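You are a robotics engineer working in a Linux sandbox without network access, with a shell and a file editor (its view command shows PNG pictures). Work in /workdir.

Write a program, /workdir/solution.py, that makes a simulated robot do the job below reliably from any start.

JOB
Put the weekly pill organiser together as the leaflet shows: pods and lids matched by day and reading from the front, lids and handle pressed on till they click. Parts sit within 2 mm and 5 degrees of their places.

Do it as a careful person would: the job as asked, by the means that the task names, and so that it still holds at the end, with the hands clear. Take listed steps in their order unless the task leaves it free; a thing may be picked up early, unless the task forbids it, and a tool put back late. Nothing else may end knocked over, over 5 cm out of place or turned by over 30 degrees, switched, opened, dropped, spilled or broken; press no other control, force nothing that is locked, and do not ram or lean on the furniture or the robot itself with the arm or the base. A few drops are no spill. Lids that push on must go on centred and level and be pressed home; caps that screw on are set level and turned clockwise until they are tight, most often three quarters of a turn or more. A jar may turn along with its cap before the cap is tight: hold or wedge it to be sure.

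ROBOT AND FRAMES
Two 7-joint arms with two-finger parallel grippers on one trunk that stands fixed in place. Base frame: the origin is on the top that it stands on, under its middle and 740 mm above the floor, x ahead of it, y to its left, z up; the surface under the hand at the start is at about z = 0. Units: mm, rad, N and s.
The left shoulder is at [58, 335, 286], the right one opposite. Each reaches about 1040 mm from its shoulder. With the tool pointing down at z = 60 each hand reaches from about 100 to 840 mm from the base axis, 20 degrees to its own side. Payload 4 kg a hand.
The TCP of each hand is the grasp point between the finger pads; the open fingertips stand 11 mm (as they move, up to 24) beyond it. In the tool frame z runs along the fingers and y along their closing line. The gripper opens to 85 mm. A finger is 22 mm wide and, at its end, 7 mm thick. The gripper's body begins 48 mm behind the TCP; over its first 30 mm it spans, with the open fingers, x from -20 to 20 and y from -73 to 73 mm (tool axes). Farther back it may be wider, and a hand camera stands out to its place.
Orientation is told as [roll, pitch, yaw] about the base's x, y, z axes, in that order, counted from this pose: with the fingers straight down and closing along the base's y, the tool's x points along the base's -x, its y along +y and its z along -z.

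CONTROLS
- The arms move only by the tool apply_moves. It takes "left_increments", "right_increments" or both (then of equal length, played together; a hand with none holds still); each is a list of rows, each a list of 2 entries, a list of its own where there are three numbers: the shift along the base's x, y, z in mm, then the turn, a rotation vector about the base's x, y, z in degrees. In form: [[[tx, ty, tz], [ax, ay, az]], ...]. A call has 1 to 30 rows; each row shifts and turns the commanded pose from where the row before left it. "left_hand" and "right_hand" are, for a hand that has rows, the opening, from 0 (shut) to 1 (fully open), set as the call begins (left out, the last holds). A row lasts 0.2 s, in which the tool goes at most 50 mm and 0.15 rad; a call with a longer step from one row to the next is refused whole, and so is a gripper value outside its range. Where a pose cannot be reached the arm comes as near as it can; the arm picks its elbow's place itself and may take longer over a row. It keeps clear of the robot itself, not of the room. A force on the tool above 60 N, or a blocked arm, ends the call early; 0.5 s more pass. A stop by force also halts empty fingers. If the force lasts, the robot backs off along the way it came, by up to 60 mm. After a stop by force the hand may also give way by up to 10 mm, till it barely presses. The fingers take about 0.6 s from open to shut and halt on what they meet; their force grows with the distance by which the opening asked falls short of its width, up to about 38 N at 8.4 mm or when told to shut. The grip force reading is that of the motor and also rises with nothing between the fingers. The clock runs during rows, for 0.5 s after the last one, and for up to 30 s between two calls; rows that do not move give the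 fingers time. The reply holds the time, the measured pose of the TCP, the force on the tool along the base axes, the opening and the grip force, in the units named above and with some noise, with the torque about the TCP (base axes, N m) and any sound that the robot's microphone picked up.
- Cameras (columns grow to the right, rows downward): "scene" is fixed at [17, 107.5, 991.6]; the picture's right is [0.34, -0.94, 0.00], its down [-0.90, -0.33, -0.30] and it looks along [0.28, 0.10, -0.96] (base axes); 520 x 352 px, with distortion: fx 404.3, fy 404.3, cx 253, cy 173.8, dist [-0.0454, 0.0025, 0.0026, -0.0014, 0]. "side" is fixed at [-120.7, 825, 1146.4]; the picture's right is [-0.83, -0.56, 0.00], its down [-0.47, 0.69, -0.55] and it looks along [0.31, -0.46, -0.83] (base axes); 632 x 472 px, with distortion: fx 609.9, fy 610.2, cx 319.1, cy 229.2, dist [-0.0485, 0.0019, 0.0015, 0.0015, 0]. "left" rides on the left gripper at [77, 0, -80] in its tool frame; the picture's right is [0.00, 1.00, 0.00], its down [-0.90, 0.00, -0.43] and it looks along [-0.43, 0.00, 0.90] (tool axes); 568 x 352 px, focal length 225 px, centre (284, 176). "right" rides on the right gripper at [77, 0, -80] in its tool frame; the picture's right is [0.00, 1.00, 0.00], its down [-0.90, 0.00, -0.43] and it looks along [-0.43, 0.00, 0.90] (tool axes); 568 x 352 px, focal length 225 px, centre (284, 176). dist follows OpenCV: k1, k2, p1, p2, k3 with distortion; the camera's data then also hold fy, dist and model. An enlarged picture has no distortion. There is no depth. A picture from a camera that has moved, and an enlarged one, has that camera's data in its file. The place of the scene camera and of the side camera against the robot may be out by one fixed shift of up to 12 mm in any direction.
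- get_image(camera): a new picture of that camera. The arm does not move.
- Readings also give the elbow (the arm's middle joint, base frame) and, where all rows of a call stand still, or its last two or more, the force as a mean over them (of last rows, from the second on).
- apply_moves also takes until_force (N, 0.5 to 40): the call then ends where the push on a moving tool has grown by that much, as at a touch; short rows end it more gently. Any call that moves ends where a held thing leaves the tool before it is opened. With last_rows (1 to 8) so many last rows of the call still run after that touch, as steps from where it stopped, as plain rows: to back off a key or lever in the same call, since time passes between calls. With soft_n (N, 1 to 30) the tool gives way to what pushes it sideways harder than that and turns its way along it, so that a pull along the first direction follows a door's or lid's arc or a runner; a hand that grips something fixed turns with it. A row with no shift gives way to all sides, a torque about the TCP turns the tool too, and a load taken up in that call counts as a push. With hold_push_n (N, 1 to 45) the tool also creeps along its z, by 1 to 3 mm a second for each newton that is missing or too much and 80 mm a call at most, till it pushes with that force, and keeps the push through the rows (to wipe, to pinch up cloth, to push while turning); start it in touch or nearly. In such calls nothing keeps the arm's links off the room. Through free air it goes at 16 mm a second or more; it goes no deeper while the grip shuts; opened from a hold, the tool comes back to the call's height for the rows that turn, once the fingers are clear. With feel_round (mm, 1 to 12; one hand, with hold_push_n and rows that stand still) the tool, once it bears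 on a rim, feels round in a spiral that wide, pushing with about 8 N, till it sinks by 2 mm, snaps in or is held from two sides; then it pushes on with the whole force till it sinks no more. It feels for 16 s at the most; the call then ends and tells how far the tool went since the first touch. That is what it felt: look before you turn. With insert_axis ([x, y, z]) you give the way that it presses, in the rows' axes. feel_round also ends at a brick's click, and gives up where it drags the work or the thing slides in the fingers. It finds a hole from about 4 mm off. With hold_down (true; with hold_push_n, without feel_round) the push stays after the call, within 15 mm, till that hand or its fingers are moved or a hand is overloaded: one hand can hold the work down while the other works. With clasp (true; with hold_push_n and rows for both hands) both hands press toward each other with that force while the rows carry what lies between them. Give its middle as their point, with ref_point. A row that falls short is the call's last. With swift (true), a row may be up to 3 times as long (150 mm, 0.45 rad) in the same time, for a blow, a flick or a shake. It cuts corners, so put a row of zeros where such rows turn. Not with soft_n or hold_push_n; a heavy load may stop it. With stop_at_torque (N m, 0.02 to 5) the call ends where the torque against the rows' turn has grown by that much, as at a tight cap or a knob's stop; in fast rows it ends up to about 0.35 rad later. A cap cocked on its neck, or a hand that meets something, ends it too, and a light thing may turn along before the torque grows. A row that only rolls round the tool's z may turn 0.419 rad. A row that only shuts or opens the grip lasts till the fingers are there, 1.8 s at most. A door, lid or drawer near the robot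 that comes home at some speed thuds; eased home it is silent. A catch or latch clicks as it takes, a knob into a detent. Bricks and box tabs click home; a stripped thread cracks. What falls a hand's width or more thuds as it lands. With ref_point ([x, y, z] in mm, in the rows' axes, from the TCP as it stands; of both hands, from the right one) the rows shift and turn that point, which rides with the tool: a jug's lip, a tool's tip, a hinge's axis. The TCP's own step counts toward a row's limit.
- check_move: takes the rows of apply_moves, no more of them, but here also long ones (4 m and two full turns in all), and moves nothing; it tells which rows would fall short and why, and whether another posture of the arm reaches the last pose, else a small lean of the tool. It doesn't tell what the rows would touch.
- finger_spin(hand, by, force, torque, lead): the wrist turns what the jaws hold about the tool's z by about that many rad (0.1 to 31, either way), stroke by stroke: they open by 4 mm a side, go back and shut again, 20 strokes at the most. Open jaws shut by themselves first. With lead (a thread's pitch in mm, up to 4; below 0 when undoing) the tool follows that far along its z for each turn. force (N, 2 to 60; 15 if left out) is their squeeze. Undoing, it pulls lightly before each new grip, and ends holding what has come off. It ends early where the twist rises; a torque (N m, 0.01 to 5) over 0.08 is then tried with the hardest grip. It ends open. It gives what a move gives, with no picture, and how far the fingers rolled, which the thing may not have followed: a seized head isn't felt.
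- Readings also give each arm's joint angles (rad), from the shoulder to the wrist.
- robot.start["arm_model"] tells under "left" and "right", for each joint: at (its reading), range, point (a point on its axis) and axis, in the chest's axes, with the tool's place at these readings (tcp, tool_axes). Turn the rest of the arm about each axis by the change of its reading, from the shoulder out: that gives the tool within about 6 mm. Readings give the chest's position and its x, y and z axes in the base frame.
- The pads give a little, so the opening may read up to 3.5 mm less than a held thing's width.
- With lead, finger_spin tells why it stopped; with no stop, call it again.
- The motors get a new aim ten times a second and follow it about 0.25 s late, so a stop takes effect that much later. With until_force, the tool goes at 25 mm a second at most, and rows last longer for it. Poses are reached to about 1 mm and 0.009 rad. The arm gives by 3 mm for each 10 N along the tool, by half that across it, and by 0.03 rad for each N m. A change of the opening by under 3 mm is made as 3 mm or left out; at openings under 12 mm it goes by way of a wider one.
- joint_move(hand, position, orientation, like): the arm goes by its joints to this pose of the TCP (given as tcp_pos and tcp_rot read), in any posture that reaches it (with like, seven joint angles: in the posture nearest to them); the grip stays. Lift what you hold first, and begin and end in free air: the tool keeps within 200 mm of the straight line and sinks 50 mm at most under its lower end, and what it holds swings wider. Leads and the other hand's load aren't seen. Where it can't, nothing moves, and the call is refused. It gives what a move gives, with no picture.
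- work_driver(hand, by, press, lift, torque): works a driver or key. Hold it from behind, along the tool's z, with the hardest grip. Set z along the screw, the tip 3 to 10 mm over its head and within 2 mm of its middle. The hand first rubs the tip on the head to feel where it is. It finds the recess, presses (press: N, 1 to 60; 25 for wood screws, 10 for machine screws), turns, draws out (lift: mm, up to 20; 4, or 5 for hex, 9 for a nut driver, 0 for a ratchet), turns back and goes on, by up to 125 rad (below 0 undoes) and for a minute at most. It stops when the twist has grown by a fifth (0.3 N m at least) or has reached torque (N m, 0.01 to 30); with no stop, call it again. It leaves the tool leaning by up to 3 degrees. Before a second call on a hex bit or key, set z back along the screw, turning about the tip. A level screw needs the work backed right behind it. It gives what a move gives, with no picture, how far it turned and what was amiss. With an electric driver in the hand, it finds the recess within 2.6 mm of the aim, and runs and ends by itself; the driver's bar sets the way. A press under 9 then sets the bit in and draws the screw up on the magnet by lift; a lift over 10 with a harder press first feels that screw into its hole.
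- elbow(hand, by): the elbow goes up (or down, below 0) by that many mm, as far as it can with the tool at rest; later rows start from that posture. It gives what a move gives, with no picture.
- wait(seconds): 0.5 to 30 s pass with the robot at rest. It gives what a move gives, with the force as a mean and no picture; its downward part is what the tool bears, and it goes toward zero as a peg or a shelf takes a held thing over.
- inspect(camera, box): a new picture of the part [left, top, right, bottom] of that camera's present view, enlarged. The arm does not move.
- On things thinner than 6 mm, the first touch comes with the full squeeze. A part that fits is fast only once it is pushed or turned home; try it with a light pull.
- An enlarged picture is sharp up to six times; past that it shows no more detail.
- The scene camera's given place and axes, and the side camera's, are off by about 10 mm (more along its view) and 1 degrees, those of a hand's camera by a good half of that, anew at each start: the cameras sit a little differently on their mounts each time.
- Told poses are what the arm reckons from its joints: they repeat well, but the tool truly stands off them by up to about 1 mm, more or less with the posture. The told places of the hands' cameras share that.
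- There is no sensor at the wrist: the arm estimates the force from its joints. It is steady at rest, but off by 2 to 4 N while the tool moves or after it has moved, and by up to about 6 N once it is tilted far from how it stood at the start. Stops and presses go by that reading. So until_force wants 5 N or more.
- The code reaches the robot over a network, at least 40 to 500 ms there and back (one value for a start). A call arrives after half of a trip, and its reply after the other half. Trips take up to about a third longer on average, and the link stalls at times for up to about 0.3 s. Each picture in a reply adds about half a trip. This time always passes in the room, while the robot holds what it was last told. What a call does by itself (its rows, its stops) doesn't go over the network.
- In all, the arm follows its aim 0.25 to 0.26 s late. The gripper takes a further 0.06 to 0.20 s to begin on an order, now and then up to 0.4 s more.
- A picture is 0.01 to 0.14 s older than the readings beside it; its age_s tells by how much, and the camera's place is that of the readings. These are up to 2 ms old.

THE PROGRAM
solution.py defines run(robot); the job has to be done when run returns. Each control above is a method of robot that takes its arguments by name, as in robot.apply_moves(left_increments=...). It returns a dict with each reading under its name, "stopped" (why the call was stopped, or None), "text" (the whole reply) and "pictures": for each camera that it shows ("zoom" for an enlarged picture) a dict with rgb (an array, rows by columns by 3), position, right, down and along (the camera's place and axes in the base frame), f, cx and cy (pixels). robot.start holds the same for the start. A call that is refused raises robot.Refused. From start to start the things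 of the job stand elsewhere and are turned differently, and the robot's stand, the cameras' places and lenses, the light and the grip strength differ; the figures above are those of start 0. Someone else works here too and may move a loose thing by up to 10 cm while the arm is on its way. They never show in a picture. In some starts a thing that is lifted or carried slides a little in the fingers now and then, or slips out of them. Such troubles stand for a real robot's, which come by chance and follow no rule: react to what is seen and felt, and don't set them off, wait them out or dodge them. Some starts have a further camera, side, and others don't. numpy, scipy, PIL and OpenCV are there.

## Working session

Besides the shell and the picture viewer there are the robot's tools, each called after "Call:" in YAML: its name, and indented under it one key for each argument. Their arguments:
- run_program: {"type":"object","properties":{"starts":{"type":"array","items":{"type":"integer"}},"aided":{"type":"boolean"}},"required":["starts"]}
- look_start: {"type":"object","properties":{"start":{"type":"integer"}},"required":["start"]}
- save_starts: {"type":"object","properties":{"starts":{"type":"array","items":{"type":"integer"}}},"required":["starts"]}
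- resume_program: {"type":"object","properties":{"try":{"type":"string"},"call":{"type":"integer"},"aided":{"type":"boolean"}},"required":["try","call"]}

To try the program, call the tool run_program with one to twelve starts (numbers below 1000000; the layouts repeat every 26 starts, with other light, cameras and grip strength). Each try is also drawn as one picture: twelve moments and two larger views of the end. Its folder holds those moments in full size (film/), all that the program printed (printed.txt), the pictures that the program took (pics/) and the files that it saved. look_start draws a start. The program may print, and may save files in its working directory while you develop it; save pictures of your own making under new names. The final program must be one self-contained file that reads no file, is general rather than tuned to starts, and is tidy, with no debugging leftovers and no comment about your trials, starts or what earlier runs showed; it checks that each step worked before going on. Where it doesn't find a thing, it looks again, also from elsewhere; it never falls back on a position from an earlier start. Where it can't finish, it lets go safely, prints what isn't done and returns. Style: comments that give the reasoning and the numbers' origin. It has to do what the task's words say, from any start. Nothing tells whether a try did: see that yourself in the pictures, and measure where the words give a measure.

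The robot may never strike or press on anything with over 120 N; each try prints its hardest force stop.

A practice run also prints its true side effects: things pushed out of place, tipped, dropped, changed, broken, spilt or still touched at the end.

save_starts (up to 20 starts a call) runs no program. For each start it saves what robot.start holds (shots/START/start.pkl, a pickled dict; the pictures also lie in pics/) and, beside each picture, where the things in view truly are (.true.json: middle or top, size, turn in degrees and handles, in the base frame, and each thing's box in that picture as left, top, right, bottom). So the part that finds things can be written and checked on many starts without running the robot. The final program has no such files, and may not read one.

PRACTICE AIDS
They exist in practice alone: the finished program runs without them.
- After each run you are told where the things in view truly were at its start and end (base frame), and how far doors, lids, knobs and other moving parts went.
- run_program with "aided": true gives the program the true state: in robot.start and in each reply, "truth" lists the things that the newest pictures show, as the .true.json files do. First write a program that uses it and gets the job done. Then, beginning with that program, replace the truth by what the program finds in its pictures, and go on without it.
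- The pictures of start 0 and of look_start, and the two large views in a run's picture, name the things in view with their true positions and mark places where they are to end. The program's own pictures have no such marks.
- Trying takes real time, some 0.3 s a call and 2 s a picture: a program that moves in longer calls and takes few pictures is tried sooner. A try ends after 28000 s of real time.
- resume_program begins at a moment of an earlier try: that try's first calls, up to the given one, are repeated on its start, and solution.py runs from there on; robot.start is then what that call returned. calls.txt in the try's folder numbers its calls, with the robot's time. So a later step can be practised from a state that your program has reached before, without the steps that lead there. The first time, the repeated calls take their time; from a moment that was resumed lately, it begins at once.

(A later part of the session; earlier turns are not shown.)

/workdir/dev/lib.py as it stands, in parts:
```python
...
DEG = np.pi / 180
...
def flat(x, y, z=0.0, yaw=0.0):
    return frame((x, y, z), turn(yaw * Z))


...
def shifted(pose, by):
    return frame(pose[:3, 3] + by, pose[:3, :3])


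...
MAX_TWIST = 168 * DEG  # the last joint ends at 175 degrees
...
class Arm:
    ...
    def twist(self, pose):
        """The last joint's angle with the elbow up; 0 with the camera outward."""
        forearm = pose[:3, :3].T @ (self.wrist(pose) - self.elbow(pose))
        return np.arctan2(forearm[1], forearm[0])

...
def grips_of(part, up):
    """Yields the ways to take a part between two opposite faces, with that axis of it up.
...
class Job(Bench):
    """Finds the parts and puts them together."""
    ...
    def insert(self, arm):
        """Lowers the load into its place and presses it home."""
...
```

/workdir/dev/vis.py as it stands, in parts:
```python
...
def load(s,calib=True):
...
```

Call:
run_program:
  starts: [110,119,104,105,108,109,111,112,115,116,120,121]

```text
start 110: the program ran to its end; ended at 1031 s after 681 calls; force stops 0; side effects: none; picture: runs/023_start110/film.png
truly, at the start (base frame, mm): pill caddy middle [154.0, 117.0, 9.0], turned 90.0 degrees; red day pod middle [138.0, 411.0, 14.0], turned -88.0 degrees; orange day pod middle [530.0, 467.0, 14.0], turned -63.0 degrees; yellow day pod middle [255.0, 370.0, 14.0], turned -77.0 degrees; green day pod middle [278.0, 498.0, 14.0], turned -68.0 degrees; blue day pod middle [352.0, 512.0, 14.0], turned -61.0 degrees; purple day pod middle [307.0, 278.0, 14.0], turned -120.0 degrees; pink day pod middle [392.0, 439.0, 14.0], turned 7.0 degrees; red pod lid middle [325.0, -95.0, 7.0], turned 96.0 degrees; orange pod lid middle [341.0, 121.0, 7.0], turned -80.0 degrees; yellow pod lid middle [357.0, 49.0, 7.0], turned -79.0 degrees; green pod lid middle [240.0, 8.0, 7.0], turned -109.0 degrees; blue pod lid middle [451.0, -12.0, 7.0], turned -68.0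 degrees; purple pod lid middle [472.0, -83.0, 7.0], turned -59.0 degrees; pink pod lid middle [172.0, -101.0, 7.0], turned -117.0 degrees; caddy handle middle [447.0, 187.0, 32.0], turned -102.0 degrees
truly, at the end (base frame, mm): pill caddy middle [189.0, 119.0, 9.0], turned 90.0 degrees; red day pod middle [183.0, 11.0, 19.0], turned 90.0 degrees; orange day pod middle [183.0, 47.0, 19.0], turned 90.0 degrees; yellow day pod middle [183.0, 83.0, 19.0], turned 90.0 degrees; green day pod middle [183.0, 119.0, 19.0], turned 90.0 degrees; blue day pod middle [183.0, 155.0, 19.0], turned 90.0 degrees; purple day pod middle [183.0, 191.0, 19.0], turned 90.0 degrees; pink day pod middle [183.0, 227.0, 19.0], turned 90.0 degrees; red pod lid middle [183.0, 11.0, 35.0], turned 90.0 degrees; orange pod lid middle [183.0, 47.0, 35.0], turned 90.0 degrees; yellow pod lid middle [183.0, 83.0, 35.0], turned 90.0 degrees; green pod lid middle [183.0, 119.0, 35.0], turned 90.0 degrees; blue pod lid middle [183.0, 155.0, 35.0], turned 90.0 degrees; purple pod lid middle [183.0, 191.0, 35.0], turned 90.0 degrees; pink pod lid middle [197.0, -104.0, 7.0], turned -120.0 degrees; caddy handle middle [447.0, 187.0, 32.0], turned -102.0 degrees
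SUN lid: the right hand has no clear way
SUN lid: the right hand has no clear way
SUN lid: the right hand has no clear way
SUN lid: the right hand has no clear way
Stopped: the right hand has no clear way. Not in place: SUN lid, handle

start 119: the program ran to its end; ended at 943 s after 647 calls; force stops 0; side effects: none; picture: runs/023_start119/film.png
truly, at the start (base frame, mm): pill caddy middle [175.0, -300.0, 9.0], turned 83.0 degrees; red day pod middle [212.0, -31.0, 14.0], turned -55.0 degrees; orange day pod middle [537.0, -40.0, 14.0], turned -111.0 degrees; yellow day pod middle [221.0, -93.0, 14.0], turned -92.0 degrees; green day pod middle [331.0, -24.0, 14.0], turned -66.0 degrees; blue day pod middle [454.0, -7.0, 14.0], turned -100.0 degrees; purple day pod middle [396.0, -207.0, 14.0], turned 0.0 degrees; pink day pod middle [353.0, -124.0, 14.0], turned -70.0 degrees; red pod lid middle [322.0, -624.0, 7.0], turned -129.0 degrees; orange pod lid middle [432.0, -423.0, 7.0], turned -64.0 degrees; yellow pod lid middle [168.0, -500.0, 7.0], turned -115.0 degrees; green pod lid middle [286.0, -444.0, 7.0], turned -83.0 degrees; blue pod lid middle [400.0, -510.0, 7.0], turned -51.0 degrees; purple pod lid middle [494.0, -578.0, 7.0], turned -88.0 degrees; pink pod lid middle [234.0, -603.0, 7.0], turned -85.0 degrees; caddy handle middle [343.0, -323.0, 32.0], turned -88.0 degrees
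truly, at the end (base frame, mm): pill caddy middle [213.0, -301.0, 9.0], turned 83.0 degrees; red day pod middle [194.0, -407.0, 19.0], turned 83.0 degrees; orange day pod middle [198.0, -372.0, 19.0], turned 84.0 degrees; yellow day pod middle [202.0, -336.0, 19.0], turned 84.0 degrees; green day pod middle [207.0, -300.0, 19.0], turned 83.0 degrees; blue day pod middle [211.0, -264.0, 19.0], turned 83.0 degrees; purple day pod middle [215.0, -228.0, 19.0], turned 84.0 degrees; pink day pod middle [219.0, -193.0, 19.0], turned 84.0 degrees; red pod lid middle [194.0, -407.0, 35.0], turned 83.0 degrees; orange pod lid middle [198.0, -372.0, 35.0], turned 84.0 degrees; yellow pod lid middle [202.0, -336.0, 35.0], turned 84.0 degrees; green pod lid middle [207.0, -300.0, 35.0], turned 83.0 degrees; blue pod lid middle [211.0, -264.0, 35.0], turned 83.0 degrees; purple pod lid middle [215.0, -228.0, 35.0], turned 84.0 degrees; pink pod lid middle [219.0, -193.0, 35.0], turned 84.0 degrees; caddy handle middle [207.0, -300.0, 37.0], turned -97.0 degrees
The organiser is together.

start 104: the program ran to its end; ended at 883 s after 630 calls; force stops 0; side effects: none; picture: runs/023_start104/film.png
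truly, at the start (base frame, mm): pill caddy middle [202.0, 222.0, 9.0], turned -87.0 degrees; red day pod middle [161.0, 487.0, 14.0], turned -11.0 degrees; orange day pod middle [497.0, 470.0, 14.0], turned -89.0 degrees; yellow day pod middle [232.0, 412.0, 14.0], turned -87.0 degrees; green day pod middle [275.0, 478.0, 14.0], turned -70.0 degrees; blue day pod middle [293.0, 551.0, 14.0], turned -70.0 degrees; purple day pod middle [340.0, 407.0, 14.0], turned -90.0 degrees; pink day pod middle [350.0, 473.0, 14.0], turned -75.0 degrees; red pod lid middle [324.0, -116.0, 7.0], turned -126.0 degrees; orange pod lid middle [415.0, 53.0, 7.0], turned -102.0 degrees; yellow pod lid middle [168.0, -5.0, 7.0], turned -68.0 degrees; green pod lid middle [338.0, -8.0, 7.0], turned -58.0 degrees; blue pod lid middle [494.0, -59.0, 7.0], turned -16.0 degrees; purple pod lid middle [489.0, 24.0, 7.0], turned -97.0 degrees; pink pod lid middle [251.0, -102.0, 7.0], turned -97.0 degrees; caddy handle middle [353.0, 234.0, 32.0], turned 111.0 degrees
truly, at the end (base frame, mm): pill caddy middle [202.0, 223.0, 9.0], turned -87.0 degrees; red day pod middle [202.0, 332.0, 19.0], turned -87.0 degrees; orange day pod middle [204.0, 295.0, 19.0], turned -87.0 degrees; yellow day pod middle [206.0, 260.0, 19.0], turned -87.0 degrees; green day pod middle [208.0, 224.0, 19.0], turned -87.0 degrees; blue day pod middle [210.0, 188.0, 19.0], turned -87.0 degrees; purple day pod middle [212.0, 152.0, 19.0], turned -87.0 degrees; pink day pod middle [214.0, 116.0, 19.0], turned -87.0 degrees; red pod lid middle [202.0, 332.0, 35.0], turned -87.0 degrees; orange pod lid middle [204.0, 295.0, 35.0], turned -87.0 degrees; yellow pod lid middle [206.0, 260.0, 35.0], turned -87.0 degrees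; green pod lid middle [208.0, 224.0, 35.0], turned -87.0 degrees; blue pod lid middle [210.0, 188.0, 35.0], turned -87.0 degrees; purple pod lid middle [212.0, 152.0, 35.0], turned -87.0 degrees; pink pod lid middle [214.0, 116.0, 35.0], turned -87.0 degrees; caddy handle middle [208.0, 224.0, 37.0], turned 93.0 degrees
MON pod: the MON pod is no longer where it was
The organiser is together.

start 105: the program ran to its end; ended at 884 s after 497 calls; force stops 0; side effects: none; picture: runs/023_start105/film.png
truly, at the start (base frame, mm): pill caddy middle [215.0, -55.0, 9.0], turned 170.0 degrees; red day pod middle [188.0, 294.0, 14.0], turned -148.0 degrees; orange day pod middle [480.0, 233.0, 14.0], turned 37.0 degrees; yellow day pod middle [136.0, 154.0, 14.0], turned -59.0 degrees; green day pod middle [270.0, 285.0, 14.0], turned -93.0 degrees; blue day pod middle [363.0, 338.0, 14.0], turned -66.0 degrees; purple day pod middle [226.0, 101.0, 14.0], turned -118.0 degrees; pink day pod middle [294.0, 198.0, 14.0], turned -71.0 degrees; red pod lid middle [328.0, -285.0, 7.0], turned -114.0 degrees; orange pod lid middle [425.0, -171.0, 7.0], turned -72.0 degrees; yellow pod lid middle [138.0, -164.0, 7.0], turned -90.0 degrees; green pod lid middle [235.0, -175.0, 7.0], turned -53.0 degrees; blue pod lid middle [518.0, -236.0, 7.0], turned -71.0 degrees; purple pod lid middle [418.0, -269.0, 7.0], turned -92.0 degrees; pink pod lid middle [246.0, -314.0, 7.0], turned 0.0 degrees; caddy handle middle [409.0, 15.0, 32.0], turned -94.0 degrees
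truly, at the end (base frame, mm): pill caddy middle [216.0, -55.0, 9.0], turned 169.0 degrees; red day pod middle [321.0, -82.0, 19.0], turned 169.0 degrees; orange day pod middle [285.0, -75.0, 19.0], turned 169.0 degrees; yellow day pod middle [250.0, -68.0, 19.0], turned 169.0 degrees; green day pod middle [215.0, -61.0, 19.0], turned 169.0 degrees; blue day pod middle [179.0, -54.0, 19.0], turned 169.0 degrees; purple day pod middle [144.0, -47.0, 19.0], turned 169.0 degrees; pink day pod middle [108.0, -40.0, 19.0], turned 169.0 degrees; red pod lid middle [321.0, -82.0, 35.0], turned 169.0 degrees; orange pod lid middle [285.0, -75.0, 35.0], turned 169.0 degrees; yellow pod lid middle [250.0, -68.0, 35.0], turned 168.0 degrees; green pod lid middle [215.0, -61.0, 35.0], turned 169.0 degrees; blue pod lid middle [179.0, -54.0, 35.0], turned 169.0 degrees; purple pod lid middle [144.0, -47.0, 35.0], turned 169.0 degrees; pink pod lid middle [108.0, -40.0, 35.0], turned 168.0 degrees; caddy handle middle [215.0, -61.0, 37.0], turned -11.0 degrees
The organiser is together.

start 108: the program ran to its end; ended at 874 s after 571 calls; force stops 0; side effects: none; picture: runs/023_start108/film.png
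truly, at the start (base frame, mm): pill caddy middle [254.0, 97.0, 9.0], turned -101.0 degrees; red day pod middle [157.0, 304.0, 14.0], turned -93.0 degrees; orange day pod middle [514.0, 366.0, 14.0], turned -78.0 degrees; yellow day pod middle [244.0, 346.0, 14.0], turned -134.0 degrees; green day pod middle [270.0, 426.0, 14.0], turned 64.0 degrees; blue day pod middle [421.0, 409.0, 14.0], turned -71.0 degrees; purple day pod middle [315.0, 339.0, 14.0], turned -94.0 degrees; pink day pod middle [370.0, 280.0, 14.0], turned -90.0 degrees; red pod lid middle [328.0, -193.0, 7.0], turned -98.0 degrees; orange pod lid middle [477.0, -12.0, 7.0], turned -83.0 degrees; yellow pod lid middle [231.0, -99.0, 7.0], turned -111.0 degrees; green pod lid middle [374.0, -131.0, 7.0], turned -85.0 degrees; blue pod lid middle [533.0, -149.0, 7.0], turned -81.0 degrees; purple pod lid middle [443.0, -124.0, 7.0], turned 98.0 degrees; pink pod lid middle [149.0, -175.0, 7.0], turned 58.0 degrees; caddy handle middle [406.0, 97.0, 32.0], turned -83.0 degrees
truly, at the end (base frame, mm): pill caddy middle [254.0, 99.0, 9.0], turned -101.0 degrees; red day pod middle [280.0, 204.0, 19.0], turned -101.0 degrees; orange day pod middle [273.0, 169.0, 19.0], turned -101.0 degrees; yellow day pod middle [266.0, 134.0, 19.0], turned -101.0 degrees; green day pod middle [260.0, 98.0, 19.0], turned -101.0 degrees; blue day pod middle [253.0, 63.0, 19.0], turned -101.0 degrees; purple day pod middle [246.0, 28.0, 19.0], turned -101.0 degrees; pink day pod middle [240.0, -8.0, 19.0], turned -101.0 degrees; red pod lid middle [280.0, 204.0, 35.0], turned -101.0 degrees; orange pod lid middle [273.0, 169.0, 35.0], turned -101.0 degrees; yellow pod lid middle [266.0, 134.0, 35.0], turned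 -101.0 degrees; green pod lid middle [260.0, 98.0, 35.0], turned -101.0 degrees; blue pod lid middle [253.0, 63.0, 35.0], turned -101.0 degrees; purple pod lid middle [246.0, 28.0, 35.0], turned -100.0 degrees; pink pod lid middle [240.0, -8.0, 35.0], turned -101.0 degrees; caddy handle middle [260.0, 98.0, 37.0], turned -101.0 degrees
SAT pod: the fingers shut to 0 mm on the SAT pod
The organiser is together.

start 109: the program ran to its end; ended at 960 s after 617 calls; force stops 0; side effects: none; picture: runs/023_start109/film.png
truly, at the start (base frame, mm): pill caddy middle [232.0, 1.0, 9.0], turned -97.0 degrees; red day pod middle [122.0, 214.0, 14.0], turned -51.0 degrees; orange day pod middle [502.0, 284.0, 14.0], turned 66.0 degrees; yellow day pod middle [241.0, 203.0, 14.0], turned -88.0 degrees; green day pod middle [296.0, 310.0, 14.0], turned -132.0 degrees; blue day pod middle [407.0, 304.0, 14.0], turned -81.0 degrees; purple day pod middle [310.0, 200.0, 14.0], turned -170.0 degrees; pink day pod middle [413.0, 220.0, 14.0], turned -113.0 degrees; red pod lid middle [320.0, -264.0, 7.0], turned -99.0 degrees; orange pod lid middle [412.0, -213.0, 7.0], turned -92.0 degrees; yellow pod lid middle [124.0, -137.0, 7.0], turned -101.0 degrees; green pod lid middle [247.0, -196.0, 7.0], turned -96.0 degrees; blue pod lid middle [544.0, -258.0, 7.0], turned -20.0 degrees; purple pod lid middle [460.0, -283.0, 7.0], turned -119.0 degrees; pink pod lid middle [201.0, -314.0, 7.0], turned -73.0 degrees; caddy handle middle [406.0, -29.0, 32.0], turned -103.0 degrees
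truly, at the end (base frame, mm): pill caddy middle [233.0, 2.0, 9.0], turned -97.0 degrees; red day pod middle [253.0, 108.0, 19.0], turned -97.0 degrees; orange day pod middle [249.0, 73.0, 19.0], turned -97.0 degrees; yellow day pod middle [244.0, 36.0, 19.0], turned -97.0 degrees; green day pod middle [239.0, 0.0, 19.0], turned -97.0 degrees; blue day pod middle [235.0, -35.0, 19.0], turned -97.0 degrees; purple day pod middle [231.0, -70.0, 19.0], turned -97.0 degrees; pink day pod middle [226.0, -106.0, 19.0], turned -97.0 degrees; red pod lid middle [253.0, 108.0, 35.0], turned -97.0 degrees; orange pod lid middle [249.0, 73.0, 35.0], turned -97.0 degrees; yellow pod lid middle [244.0, 36.0, 35.0], turned -97.0 degrees; green pod lid middle [239.0, 0.0, 35.0], turned -97.0 degrees; blue pod lid middle [235.0, -35.0, 35.0], turned -98.0 degrees; purple pod lid middle [231.0, -70.0, 35.0], turned -97.0 degrees; pink pod lid middle [226.0, -106.0, 35.0], turned -97.0 degrees; caddy handle middle [239.0, 1.0, 37.0], turned -97.0 degrees
MON lid: the MON lid slipped out of the fingers
THU lid: the THU lid slipped out of the fingers
The organiser is together.

start 111: the program ran to its end; ended at 768 s after 486 calls; force stops 0; side effects: none; picture: runs/023_start111/film.png
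truly, at the start (base frame, mm): pill caddy middle [265.0, 19.0, 9.0], turned 49.0 degrees; red day pod middle [171.0, 232.0, 14.0], turned -96.0 degrees; orange day pod middle [488.0, 269.0, 14.0], turned 150.0 degrees; yellow day pod middle [243.0, 200.0, 14.0], turned -71.0 degrees; green day pod middle [301.0, 270.0, 14.0], turned -107.0 degrees; blue day pod middle [323.0, 340.0, 14.0], turned -88.0 degrees; purple day pod middle [318.0, 203.0, 14.0], turned -97.0 degrees; pink day pod middle [382.0, 260.0, 14.0], turned -5.0 degrees; red pod lid middle [315.0, -305.0, 7.0], turned -127.0 degrees; orange pod lid middle [392.0, -225.0, 7.0], turned -92.0 degrees; yellow pod lid middle [139.0, -184.0, 7.0], turned -117.0 degrees; green pod lid middle [302.0, -169.0, 7.0], turned -32.0 degrees; blue pod lid middle [495.0, -270.0, 7.0], turned -66.0 degrees; purple pod lid middle [414.0, -280.0, 7.0], turned -72.0 degrees; pink pod lid middle [146.0, -250.0, 7.0], turned -74.0 degrees; caddy handle middle [439.0, -20.0, 32.0], turned -98.0 degrees
truly, at the end (base frame, mm): pill caddy middle [269.0, 17.0, 9.0], turned 49.0 degrees; red day pod middle [193.0, -60.0, 19.0], turned 49.0 degrees; orange day pod middle [217.0, -33.0, 19.0], turned 49.0 degrees; yellow day pod middle [241.0, -6.0, 19.0], turned 49.0 degrees; green day pod middle [264.0, 21.0, 19.0], turned 49.0 degrees; blue day pod middle [289.0, 48.0, 19.0], turned 49.0 degrees; purple day pod middle [311.0, 76.0, 19.0], turned 49.0 degrees; pink day pod middle [335.0, 103.0, 19.0], turned 49.0 degrees; red pod lid middle [193.0, -60.0, 35.0], turned 49.0 degrees; orange pod lid middle [217.0, -33.0, 35.0], turned 49.0 degrees; yellow pod lid middle [241.0, -6.0, 35.0], turned 49.0 degrees; green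 pod lid middle [264.0, 21.0, 35.0], turned 49.0 degrees; blue pod lid middle [289.0, 48.0, 35.0], turned 49.0 degrees; purple pod lid middle [311.0, 76.0, 35.0], turned 49.0 degrees; pink pod lid middle [335.0, 103.0, 35.0], turned 49.0 degrees; caddy handle middle [264.0, 21.0, 37.0], turned -131.0 degrees
The organiser is together.

start 112: the program ran to its end; ended at 809 s after 545 calls; force stops 0; side effects: none; picture: runs/023_start112/film.png
truly, at the start (base frame, mm): pill caddy middle [224.0, 12.0, 9.0], turned -49.0 degrees; red day pod middle [188.0, 286.0, 14.0], turned -66.0 degrees; orange day pod middle [489.0, 300.0, 14.0], turned -88.0 degrees; yellow day pod middle [209.0, 218.0, 14.0], turned -108.0 degrees; green day pod middle [281.0, 285.0, 14.0], turned -131.0 degrees; blue day pod middle [374.0, 283.0, 14.0], turned -110.0 degrees; purple day pod middle [328.0, 205.0, 14.0], turned -84.0 degrees; pink day pod middle [444.0, 212.0, 14.0], turned -107.0 degrees; red pod lid middle [312.0, -293.0, 7.0], turned -101.0 degrees; orange pod lid middle [472.0, -181.0, 7.0], turned -103.0 degrees; yellow pod lid middle [119.0, -172.0, 7.0], turned -91.0 degrees; green pod lid middle [249.0, -191.0, 7.0], turned -124.0 degrees; blue pod lid middle [487.0, -267.0, 7.0], turned -67.0 degrees; purple pod lid middle [369.0, -204.0, 7.0], turned -107.0 degrees; pink pod lid middle [220.0, -276.0, 7.0], turned -48.0 degrees; caddy handle middle [433.0, 30.0, 32.0], turned -84.0 degrees
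truly, at the end (base frame, mm): pill caddy middle [156.0, 44.0, 9.0], turned -50.0 degrees; red day pod middle [91.0, 131.0, 19.0], turned -50.0 degrees; orange day pod middle [115.0, 104.0, 19.0], turned -50.0 degrees; yellow day pod middle [138.0, 75.0, 19.0], turned -50.0 degrees; green day pod middle [161.0, 48.0, 19.0], turned -50.0 degrees; blue day pod middle [184.0, 21.0, 19.0], turned -50.0 degrees; purple day pod middle [207.0, -6.0, 19.0], turned -50.0 degrees; pink day pod middle [230.0, -35.0, 19.0], turned -50.0 degrees; red pod lid middle [91.0, 131.0, 35.0], turned -50.0 degrees; orange pod lid middle [115.0, 104.0, 35.0], turned -50.0 degrees; yellow pod lid middle [138.0, 75.0, 35.0], turned -50.0 degrees; green pod lid middle [161.0, 48.0, 35.0], turned -50.0 degrees; blue pod lid middle [184.0, 21.0, 35.0], turned -50.0 degrees; purple pod lid middle [207.0, -6.0, 35.0], turned -50.0 degrees; pink pod lid middle [230.0, -35.0, 35.0], turned -50.0 degrees; caddy handle middle [161.0, 48.0, 37.0], turned -50.0 degrees
The organiser is together.

start 115: the program ran to its end; ended at 726 s after 532 calls; force stops 0; side effects: none; picture: runs/023_start115/film.png
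truly, at the start (base frame, mm): pill caddy middle [236.0, 46.0, 9.0], turned 158.0 degrees; red day pod middle [175.0, 358.0, 14.0], turned -99.0 degrees; orange day pod middle [483.0, 368.0, 14.0], turned -100.0 degrees; yellow day pod middle [172.0, 295.0, 14.0], turned -70.0 degrees; green day pod middle [312.0, 418.0, 14.0], turned -69.0 degrees; blue day pod middle [413.0, 370.0, 14.0], turned -98.0 degrees; purple day pod middle [292.0, 229.0, 14.0], turned -100.0 degrees; pink day pod middle [300.0, 296.0, 14.0], turned -101.0 degrees; red pod lid middle [323.0, -225.0, 7.0], turned -92.0 degrees; orange pod lid middle [411.0, -107.0, 7.0], turned -84.0 degrees; yellow pod lid middle [224.0, -96.0, 7.0], turned 180.0 degrees; green pod lid middle [330.0, -136.0, 7.0], turned -107.0 degrees; blue pod lid middle [427.0, -237.0, 7.0], turned -104.0 degrees; purple pod lid middle [433.0, -175.0, 7.0], turned -99.0 degrees; pink pod lid middle [126.0, -97.0, 7.0], turned -98.0 degrees; caddy handle middle [458.0, 77.0, 32.0], turned -79.0 degrees
truly, at the end (base frame, mm): pill caddy middle [236.0, 46.0, 9.0], turned 159.0 degrees; red day pod middle [334.0, 1.0, 19.0], turned 159.0 degrees; orange day pod middle [301.0, 14.0, 19.0], turned 159.0 degrees; yellow day pod middle [267.0, 27.0, 19.0], turned 159.0 degrees; green day pod middle [233.0, 40.0, 19.0], turned 158.0 degrees; blue day pod middle [199.0, 53.0, 19.0], turned 159.0 degrees; purple day pod middle [166.0, 67.0, 19.0], turned 159.0 degrees; pink day pod middle [133.0, 79.0, 19.0], turned 159.0 degrees; red pod lid middle [334.0, 1.0, 35.0], turned 159.0 degrees; orange pod lid middle [301.0, 14.0, 35.0], turned 159.0 degrees; yellow pod lid middle [267.0, 27.0, 35.0], turned 158.0 degrees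; green pod lid middle [233.0, 40.0, 35.0], turned 158.0 degrees; blue pod lid middle [199.0, 53.0, 35.0], turned 159.0 degrees; purple pod lid middle [166.0, 67.0, 35.0], turned 159.0 degrees; pink pod lid middle [133.0, 79.0, 35.0], turned 159.0 degrees; caddy handle middle [233.0, 40.0, 37.0], turned 159.0 degrees
The organiser is together.

start 116: the program ran to its end; ended at 768 s after 534 calls; force stops 0; side effects: none; picture: runs/023_start116/film.png
truly, at the start (base frame, mm): pill caddy middle [193.0, 97.0, 9.0], turned 1.0 degrees; red day pod middle [229.0, 321.0, 14.0], turned -92.0 degrees; orange day pod middle [484.0, 234.0, 14.0], turned -80.0 degrees; yellow day pod middle [257.0, 232.0, 14.0], turned -96.0 degrees; green day pod middle [333.0, 338.0, 14.0], turned -88.0 degrees; blue day pod middle [417.0, 367.0, 14.0], turned -72.0 degrees; purple day pod middle [344.0, 190.0, 14.0], turned -40.0 degrees; pink day pod middle [408.0, 292.0, 14.0], turned -178.0 degrees; red pod lid middle [353.0, -214.0, 7.0], turned 177.0 degrees; orange pod lid middle [330.0, -96.0, 7.0], turned -69.0 degrees; yellow pod lid middle [235.0, -178.0, 7.0], turned -111.0 degrees; green pod lid middle [319.0, -154.0, 7.0], turned -92.0 degrees; blue pod lid middle [471.0, -141.0, 7.0], turned -105.0 degrees; purple pod lid middle [333.0, -307.0, 7.0], turned 105.0 degrees; pink pod lid middle [166.0, -275.0, 7.0], turned 102.0 degrees; caddy handle middle [412.0, 71.0, 32.0], turned -85.0 degrees
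truly, at the end (base frame, mm): pill caddy middle [192.0, 97.0, 9.0], turned 1.0 degrees; red day pod middle [85.0, 101.0, 19.0], turned 1.0 degrees; orange day pod middle [120.0, 102.0, 19.0], turned 1.0 degrees; yellow day pod middle [156.0, 102.0, 19.0], turned 1.0 degrees; green day pod middle [193.0, 103.0, 19.0], turned 1.0 degrees; blue day pod middle [229.0, 103.0, 19.0], turned 1.0 degrees; purple day pod middle [265.0, 105.0, 19.0], turned 1.0 degrees; pink day pod middle [300.0, 105.0, 19.0], turned 1.0 degrees; red pod lid middle [85.0, 101.0, 35.0], turned 0.0 degrees; orange pod lid middle [120.0, 102.0, 35.0], turned 1.0 degrees; yellow pod lid middle [156.0, 102.0, 35.0], turned 1.0 degrees; green pod lid middle [193.0, 103.0, 35.0], turned 1.0 degrees; blue pod lid middle [229.0, 103.0, 35.0], turned 1.0 degrees; purple pod lid middle [265.0, 105.0, 35.0], turned 1.0 degrees; pink pod lid middle [300.0, 105.0, 35.0], turned 1.0 degrees; caddy handle middle [192.0, 103.0, 37.0], turned 1.0 degrees
The organiser is together.

start 120: the program ran to its end; ended at 833 s after 516 calls; force stops 0; side effects: none; picture: runs/023_start120/film.png
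truly, at the start (base frame, mm): pill caddy middle [250.0, 24.0, 9.0], turned -90.0 degrees; red day pod middle [200.0, 292.0, 14.0], turned 146.0 degrees; orange day pod middle [405.0, 340.0, 14.0], turned -64.0 degrees; yellow day pod middle [140.0, 104.0, 14.0], turned -94.0 degrees; green day pod middle [308.0, 300.0, 14.0], turned -121.0 degrees; blue day pod middle [483.0, 263.0, 14.0], turned -115.0 degrees; purple day pod middle [389.0, 129.0, 14.0], turned -124.0 degrees; pink day pod middle [392.0, 262.0, 14.0], turned -85.0 degrees; red pod lid middle [331.0, -281.0, 7.0], turned -98.0 degrees; orange pod lid middle [420.0, -187.0, 7.0], turned -91.0 degrees; yellow pod lid middle [187.0, -173.0, 7.0], turned -89.0 degrees; green pod lid middle [303.0, -198.0, 7.0], turned -104.0 degrees; blue pod lid middle [514.0, -273.0, 7.0], turned 76.0 degrees; purple pod lid middle [430.0, -290.0, 7.0], turned -82.0 degrees; pink pod lid middle [127.0, -222.0, 7.0], turned -92.0 degrees; caddy handle middle [399.0, -34.0, 32.0], turned -127.0 degrees
truly, at the end (base frame, mm): pill caddy middle [250.0, 24.0, 9.0], turned -90.0 degrees; red day pod middle [256.0, 131.0, 19.0], turned -90.0 degrees; orange day pod middle [256.0, 95.0, 19.0], turned -90.0 degrees; yellow day pod middle [256.0, 59.0, 19.0], turned -90.0 degrees; green day pod middle [256.0, 23.0, 19.0], turned -90.0 degrees; blue day pod middle [256.0, -12.0, 19.0], turned -90.0 degrees; purple day pod middle [256.0, -48.0, 19.0], turned -90.0 degrees; pink day pod middle [257.0, -85.0, 19.0], turned -90.0 degrees; red pod lid middle [256.0, 131.0, 35.0], turned -90.0 degrees; orange pod lid middle [256.0, 95.0, 35.0], turned -90.0 degrees; yellow pod lid middle [256.0, 59.0, 35.0], turned -90.0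 degrees; green pod lid middle [256.0, 23.0, 35.0], turned -90.0 degrees; blue pod lid middle [256.0, -12.0, 35.0], turned -90.0 degrees; purple pod lid middle [256.0, -48.0, 35.0], turned -90.0 degrees; pink pod lid middle [257.0, -85.0, 35.0], turned -90.0 degrees; caddy handle middle [256.0, 24.0, 37.0], turned -90.0 degrees
The organiser is together.

start 121: the program ran to its end; ended at 773 s after 550 calls; force stops 0; side effects: none; picture: runs/023_start121/film.png
truly, at the start (base frame, mm): pill caddy middle [329.0, -17.0, 9.0], turned -88.0 degrees; red day pod middle [136.0, 270.0, 14.0], turned -105.0 degrees; orange day pod middle [489.0, 275.0, 14.0], turned -68.0 degrees; yellow day pod middle [125.0, 137.0, 14.0], turned -86.0 degrees; green day pod middle [239.0, 206.0, 14.0], turned -94.0 degrees; blue day pod middle [298.0, 316.0, 14.0], turned -105.0 degrees; purple day pod middle [333.0, 211.0, 14.0], turned -75.0 degrees; pink day pod middle [457.0, 190.0, 14.0], turned -88.0 degrees; red pod lid middle [329.0, -266.0, 7.0], turned -109.0 degrees; orange pod lid middle [404.0, -220.0, 7.0], turned -82.0 degrees; yellow pod lid middle [243.0, -182.0, 7.0], turned -100.0 degrees; green pod lid middle [316.0, -201.0, 7.0], turned -85.0 degrees; blue pod lid middle [501.0, -250.0, 7.0], turned -72.0 degrees; purple pod lid middle [409.0, -317.0, 7.0], turned -103.0 degrees; pink pod lid middle [135.0, -274.0, 7.0], turned -81.0 degrees; caddy handle middle [440.0, -27.0, 32.0], turned -83.0 degrees
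truly, at the end (base frame, mm): pill caddy middle [329.0, -16.0, 9.0], turned -88.0 degrees; red day pod middle [333.0, 92.0, 19.0], turned -88.0 degrees; orange day pod middle [334.0, 56.0, 19.0], turned -88.0 degrees; yellow day pod middle [335.0, 20.0, 19.0], turned -88.0 degrees; green day pod middle [336.0, -17.0, 19.0], turned -88.0 degrees; blue day pod middle [337.0, -52.0, 19.0], turned -88.0 degrees; purple day pod middle [338.0, -88.0, 19.0], turned -88.0 degrees; pink day pod middle [338.0, -124.0, 19.0], turned -88.0 degrees; red pod lid middle [333.0, 92.0, 35.0], turned -89.0 degrees; orange pod lid middle [334.0, 56.0, 35.0], turned -88.0 degrees; yellow pod lid middle [335.0, 20.0, 35.0], turned -88.0 degrees; green pod lid middle [336.0, -17.0, 35.0], turned -88.0 degrees; blue pod lid middle [337.0, -52.0, 35.0], turned -88.0 degrees; purple pod lid middle [338.0, -88.0, 35.0], turned -88.0 degrees; pink pod lid middle [338.0, -124.0, 35.0], turned -88.0 degrees; caddy handle middle [335.0, -16.0, 37.0], turned -88.0 degrees
MON pod: the fingers shut to 0 mm on the MON pod
The organiser is together.
```

View /workdir/runs/023_start110/film.png

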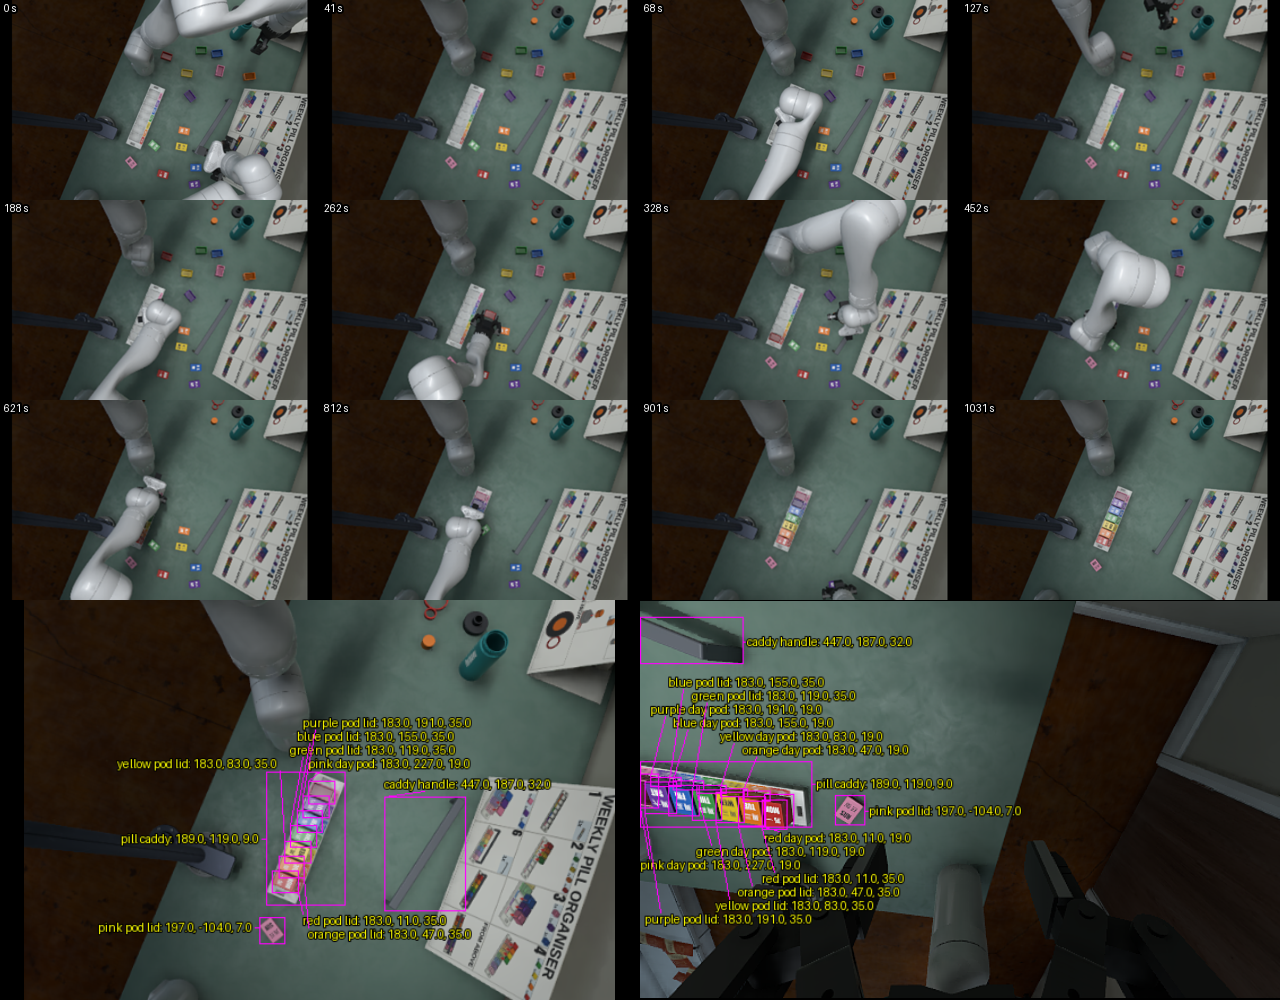

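```bash
cd /workdir/runs/023_start110; awk '$1>535 && $1<620 {printf "%s:%s:%s ",$1,$2,substr($4,1,3)}' calls.txt; echo; for f in $(ls pics/*.json | tail -22); do echo $f $(tr -d ' \n' < $f | cut -c1-75); done
```

```text
536:838.9:app 537:840.8:app 538:842.3:app 539:844.7:app 540:846.8:app 541:847.9:app 542:849.1:app 543:849.6:che 544:852.2:app 545:852.5:ins 546:853.2:che 547:853.5:che 548:854.5:app 549:854.9:che 550:859.6:app 551:859.9:get 552:861.7:app 553:863.5:app 554:865.2:app 555:866.6:app 556:867.8:app 557:868.4:che 558:874.8:app 559:875.1:get 560:875.5:ins 561:878.2:app 562:880.3:app 563:881.8:app 564:884.2:app 565:886.5:app 566:887.7:app 567:888.8:app 568:889.3:che 569:892.5:app 570:892.8:ins 571:893.5:che 572:893.8:che 573:894.8:app 574:895.1:che 575:900.5:app 576:900.8:get 577:902.6:app 578:904.4:app 579:906.1:app 580:907.5:app 581:907.9:che 582:913.3:app 583:913.5:get 584:914.0:ins 585:916.6:app 586:918.8:app 587:920.0:app 588:922.4:app 589:924.4:app 590:925.6:app 591:926.8:app 592:927.3:che 593:930.1:app 594:930.4:ins 595:931.1:che 596:931.4:che 597:932.4:app 598:932.7:che 599:934.7:app 600:935.0:get 601:936.7:app 602:938.5:app 603:940.2:app 604:941.6:app 605:942.8:app 606:943.9:che 607:944.3:che 608:945.4:app 609:945.7:ins 610:947.6:app 611:949.8:app 612:951.1:app 613:952.3:app 614:953.5:app 615:954.6:app 616:955.8:app 617:956.3:che 618:956.6:che 619:957.8:app 
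pics/557_zoom.json {"position":[179.5,137.5,175.6],"right":[1.0,-0.002,-0.0013],"down":[-0.001
pics/568_zoom.json {"position":[254.6,116.6,248.5],"right":[1.0,-0.0009,0.0003],"down":[-0.000
pics/574_right.json {"position":[336.8,43.0,129.9],"right":[-0.4953,-0.8687,0.0035],"down":[-0.
pics/581_right.json {"position":[179.9,191.1,156.4],"right":[1.0,0.0017,-0.0026],"down":[0.0031
pics/582_zoom.json {"position":[179.8,191.0,156.2],"right":[1.0,0.0021,-0.0024],"down":[0.0032
pics/592_zoom.json {"position":[461.9,10.1,249.3],"right":[0.8631,-0.505,-0.0035],"down":[-0.4
pics/599_right.json {"position":[476.8,-83.6,146.0],"right":[-0.9282,-0.372,-0.0001],"down":[-0
pics/607_right.json {"position":[179.6,208.2,174.4],"right":[1.0,0.0015,-0.0021],"down":[0.0023
pics/608_zoom.json {"position":[179.7,208.3,174.5],"right":[1.0,0.0013,-0.002],"down":[0.0021,
pics/618_zoom.json {"position":[469.6,-56.0,249.5],"right":[1.0,0.0017,0.001],"down":[0.001,-0
pics/625_right.json {"position":[508.2,-148.0,146.1],"right":[-0.8583,-0.5132,0.0022],"down":[-
pics/632_right.json {"position":[181.3,245.4,174.5],"right":[1.0,-0.0032,0.002],"down":[-0.0037
pics/633_zoom.json {"position":[181.4,245.3,174.6],"right":[1.0,-0.0034,0.0023],"down":[-0.004
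pics/643_zoom.json {"position":[169.5,-75.3,247.9],"right":[1.0,-0.0046,0.0006],"down":[-0.004
pics/649_right.json {"position":[204.8,-34.3,145.5],"right":[0.8914,-0.4532,-0.0012],"down":[-0
pics/658_zoom.json {"position":[232.2,-38.1,146.3],"right":[0.8683,-0.496,-0.0002],"down":[-0.
pics/672_right.json {"position":[232.5,-37.9,145.8],"right":[0.8674,-0.4976,-0.0015],"down":[-0
pics/680_zoom.json {"position":[232.7,-37.9,146.2],"right":[0.8674,-0.4977,-0.0013],"down":[-0
pics/693_right.json {"position":[230.8,-38.3,146.4],"right":[0.8709,-0.4914,0.0024],"down":[-0.
pics/701_zoom.json {"position":[232.2,-38.8,146.7],"right":[0.8664,-0.4992,0.003],"down":[-0.4
pics/715_right.json {"position":[232.1,-38.4,145.7],"right":[0.8657,-0.5004,0.0003],"down":[-0.
pics/723_zoom.json {"position":[232.5,-38.2,147.3],"right":[0.8657,-0.5007,0.0017],"down":[-0.
```

Call:
save_starts:
  starts: [110]

```text
shots/110: start.pkl, pics/000_scene.true.json, pics/000_right.true.json, pics/000_left.true.json, pics/000_side.true.json
```

```bash
cd /workdir/dev; cat > /tmp/b.py <<'E'
import sys,pickle; sys.path.insert(0,'/workdir/dev')
from lib import *
class F: start=pickle.load(open('/workdir/shots/110/start.pkl','rb'))
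j=Job(F()); a=j.arms[1]; p=j.parts[13]; seat=flat(189,119,0,90*DEG)@p.seat
for g in grips_of(p,Z):
    if g.cost==0 and abs(g.tool[1,1])>.9:
        t=seat@g.tool
        print(t[:3,1].round(), [round(a.twist(shifted(t,d))/DEG,2) for d in (0*Z,40*Z,40*Z-20*t[:3,0],200*Z-20*t[:3,0])], MAX_TWIST/DEG)
E
python3 /tmp/b.py
```

```text
[-1.  0.  0.] [np.float64(-167.55), np.float64(-167.55), np.float64(-167.97), np.float64(-167.97)] 168.0
[ 1. -0.  0.] [np.float64(12.45), np.float64(12.45), np.float64(12.9), np.float64(12.9)] 168.0
```

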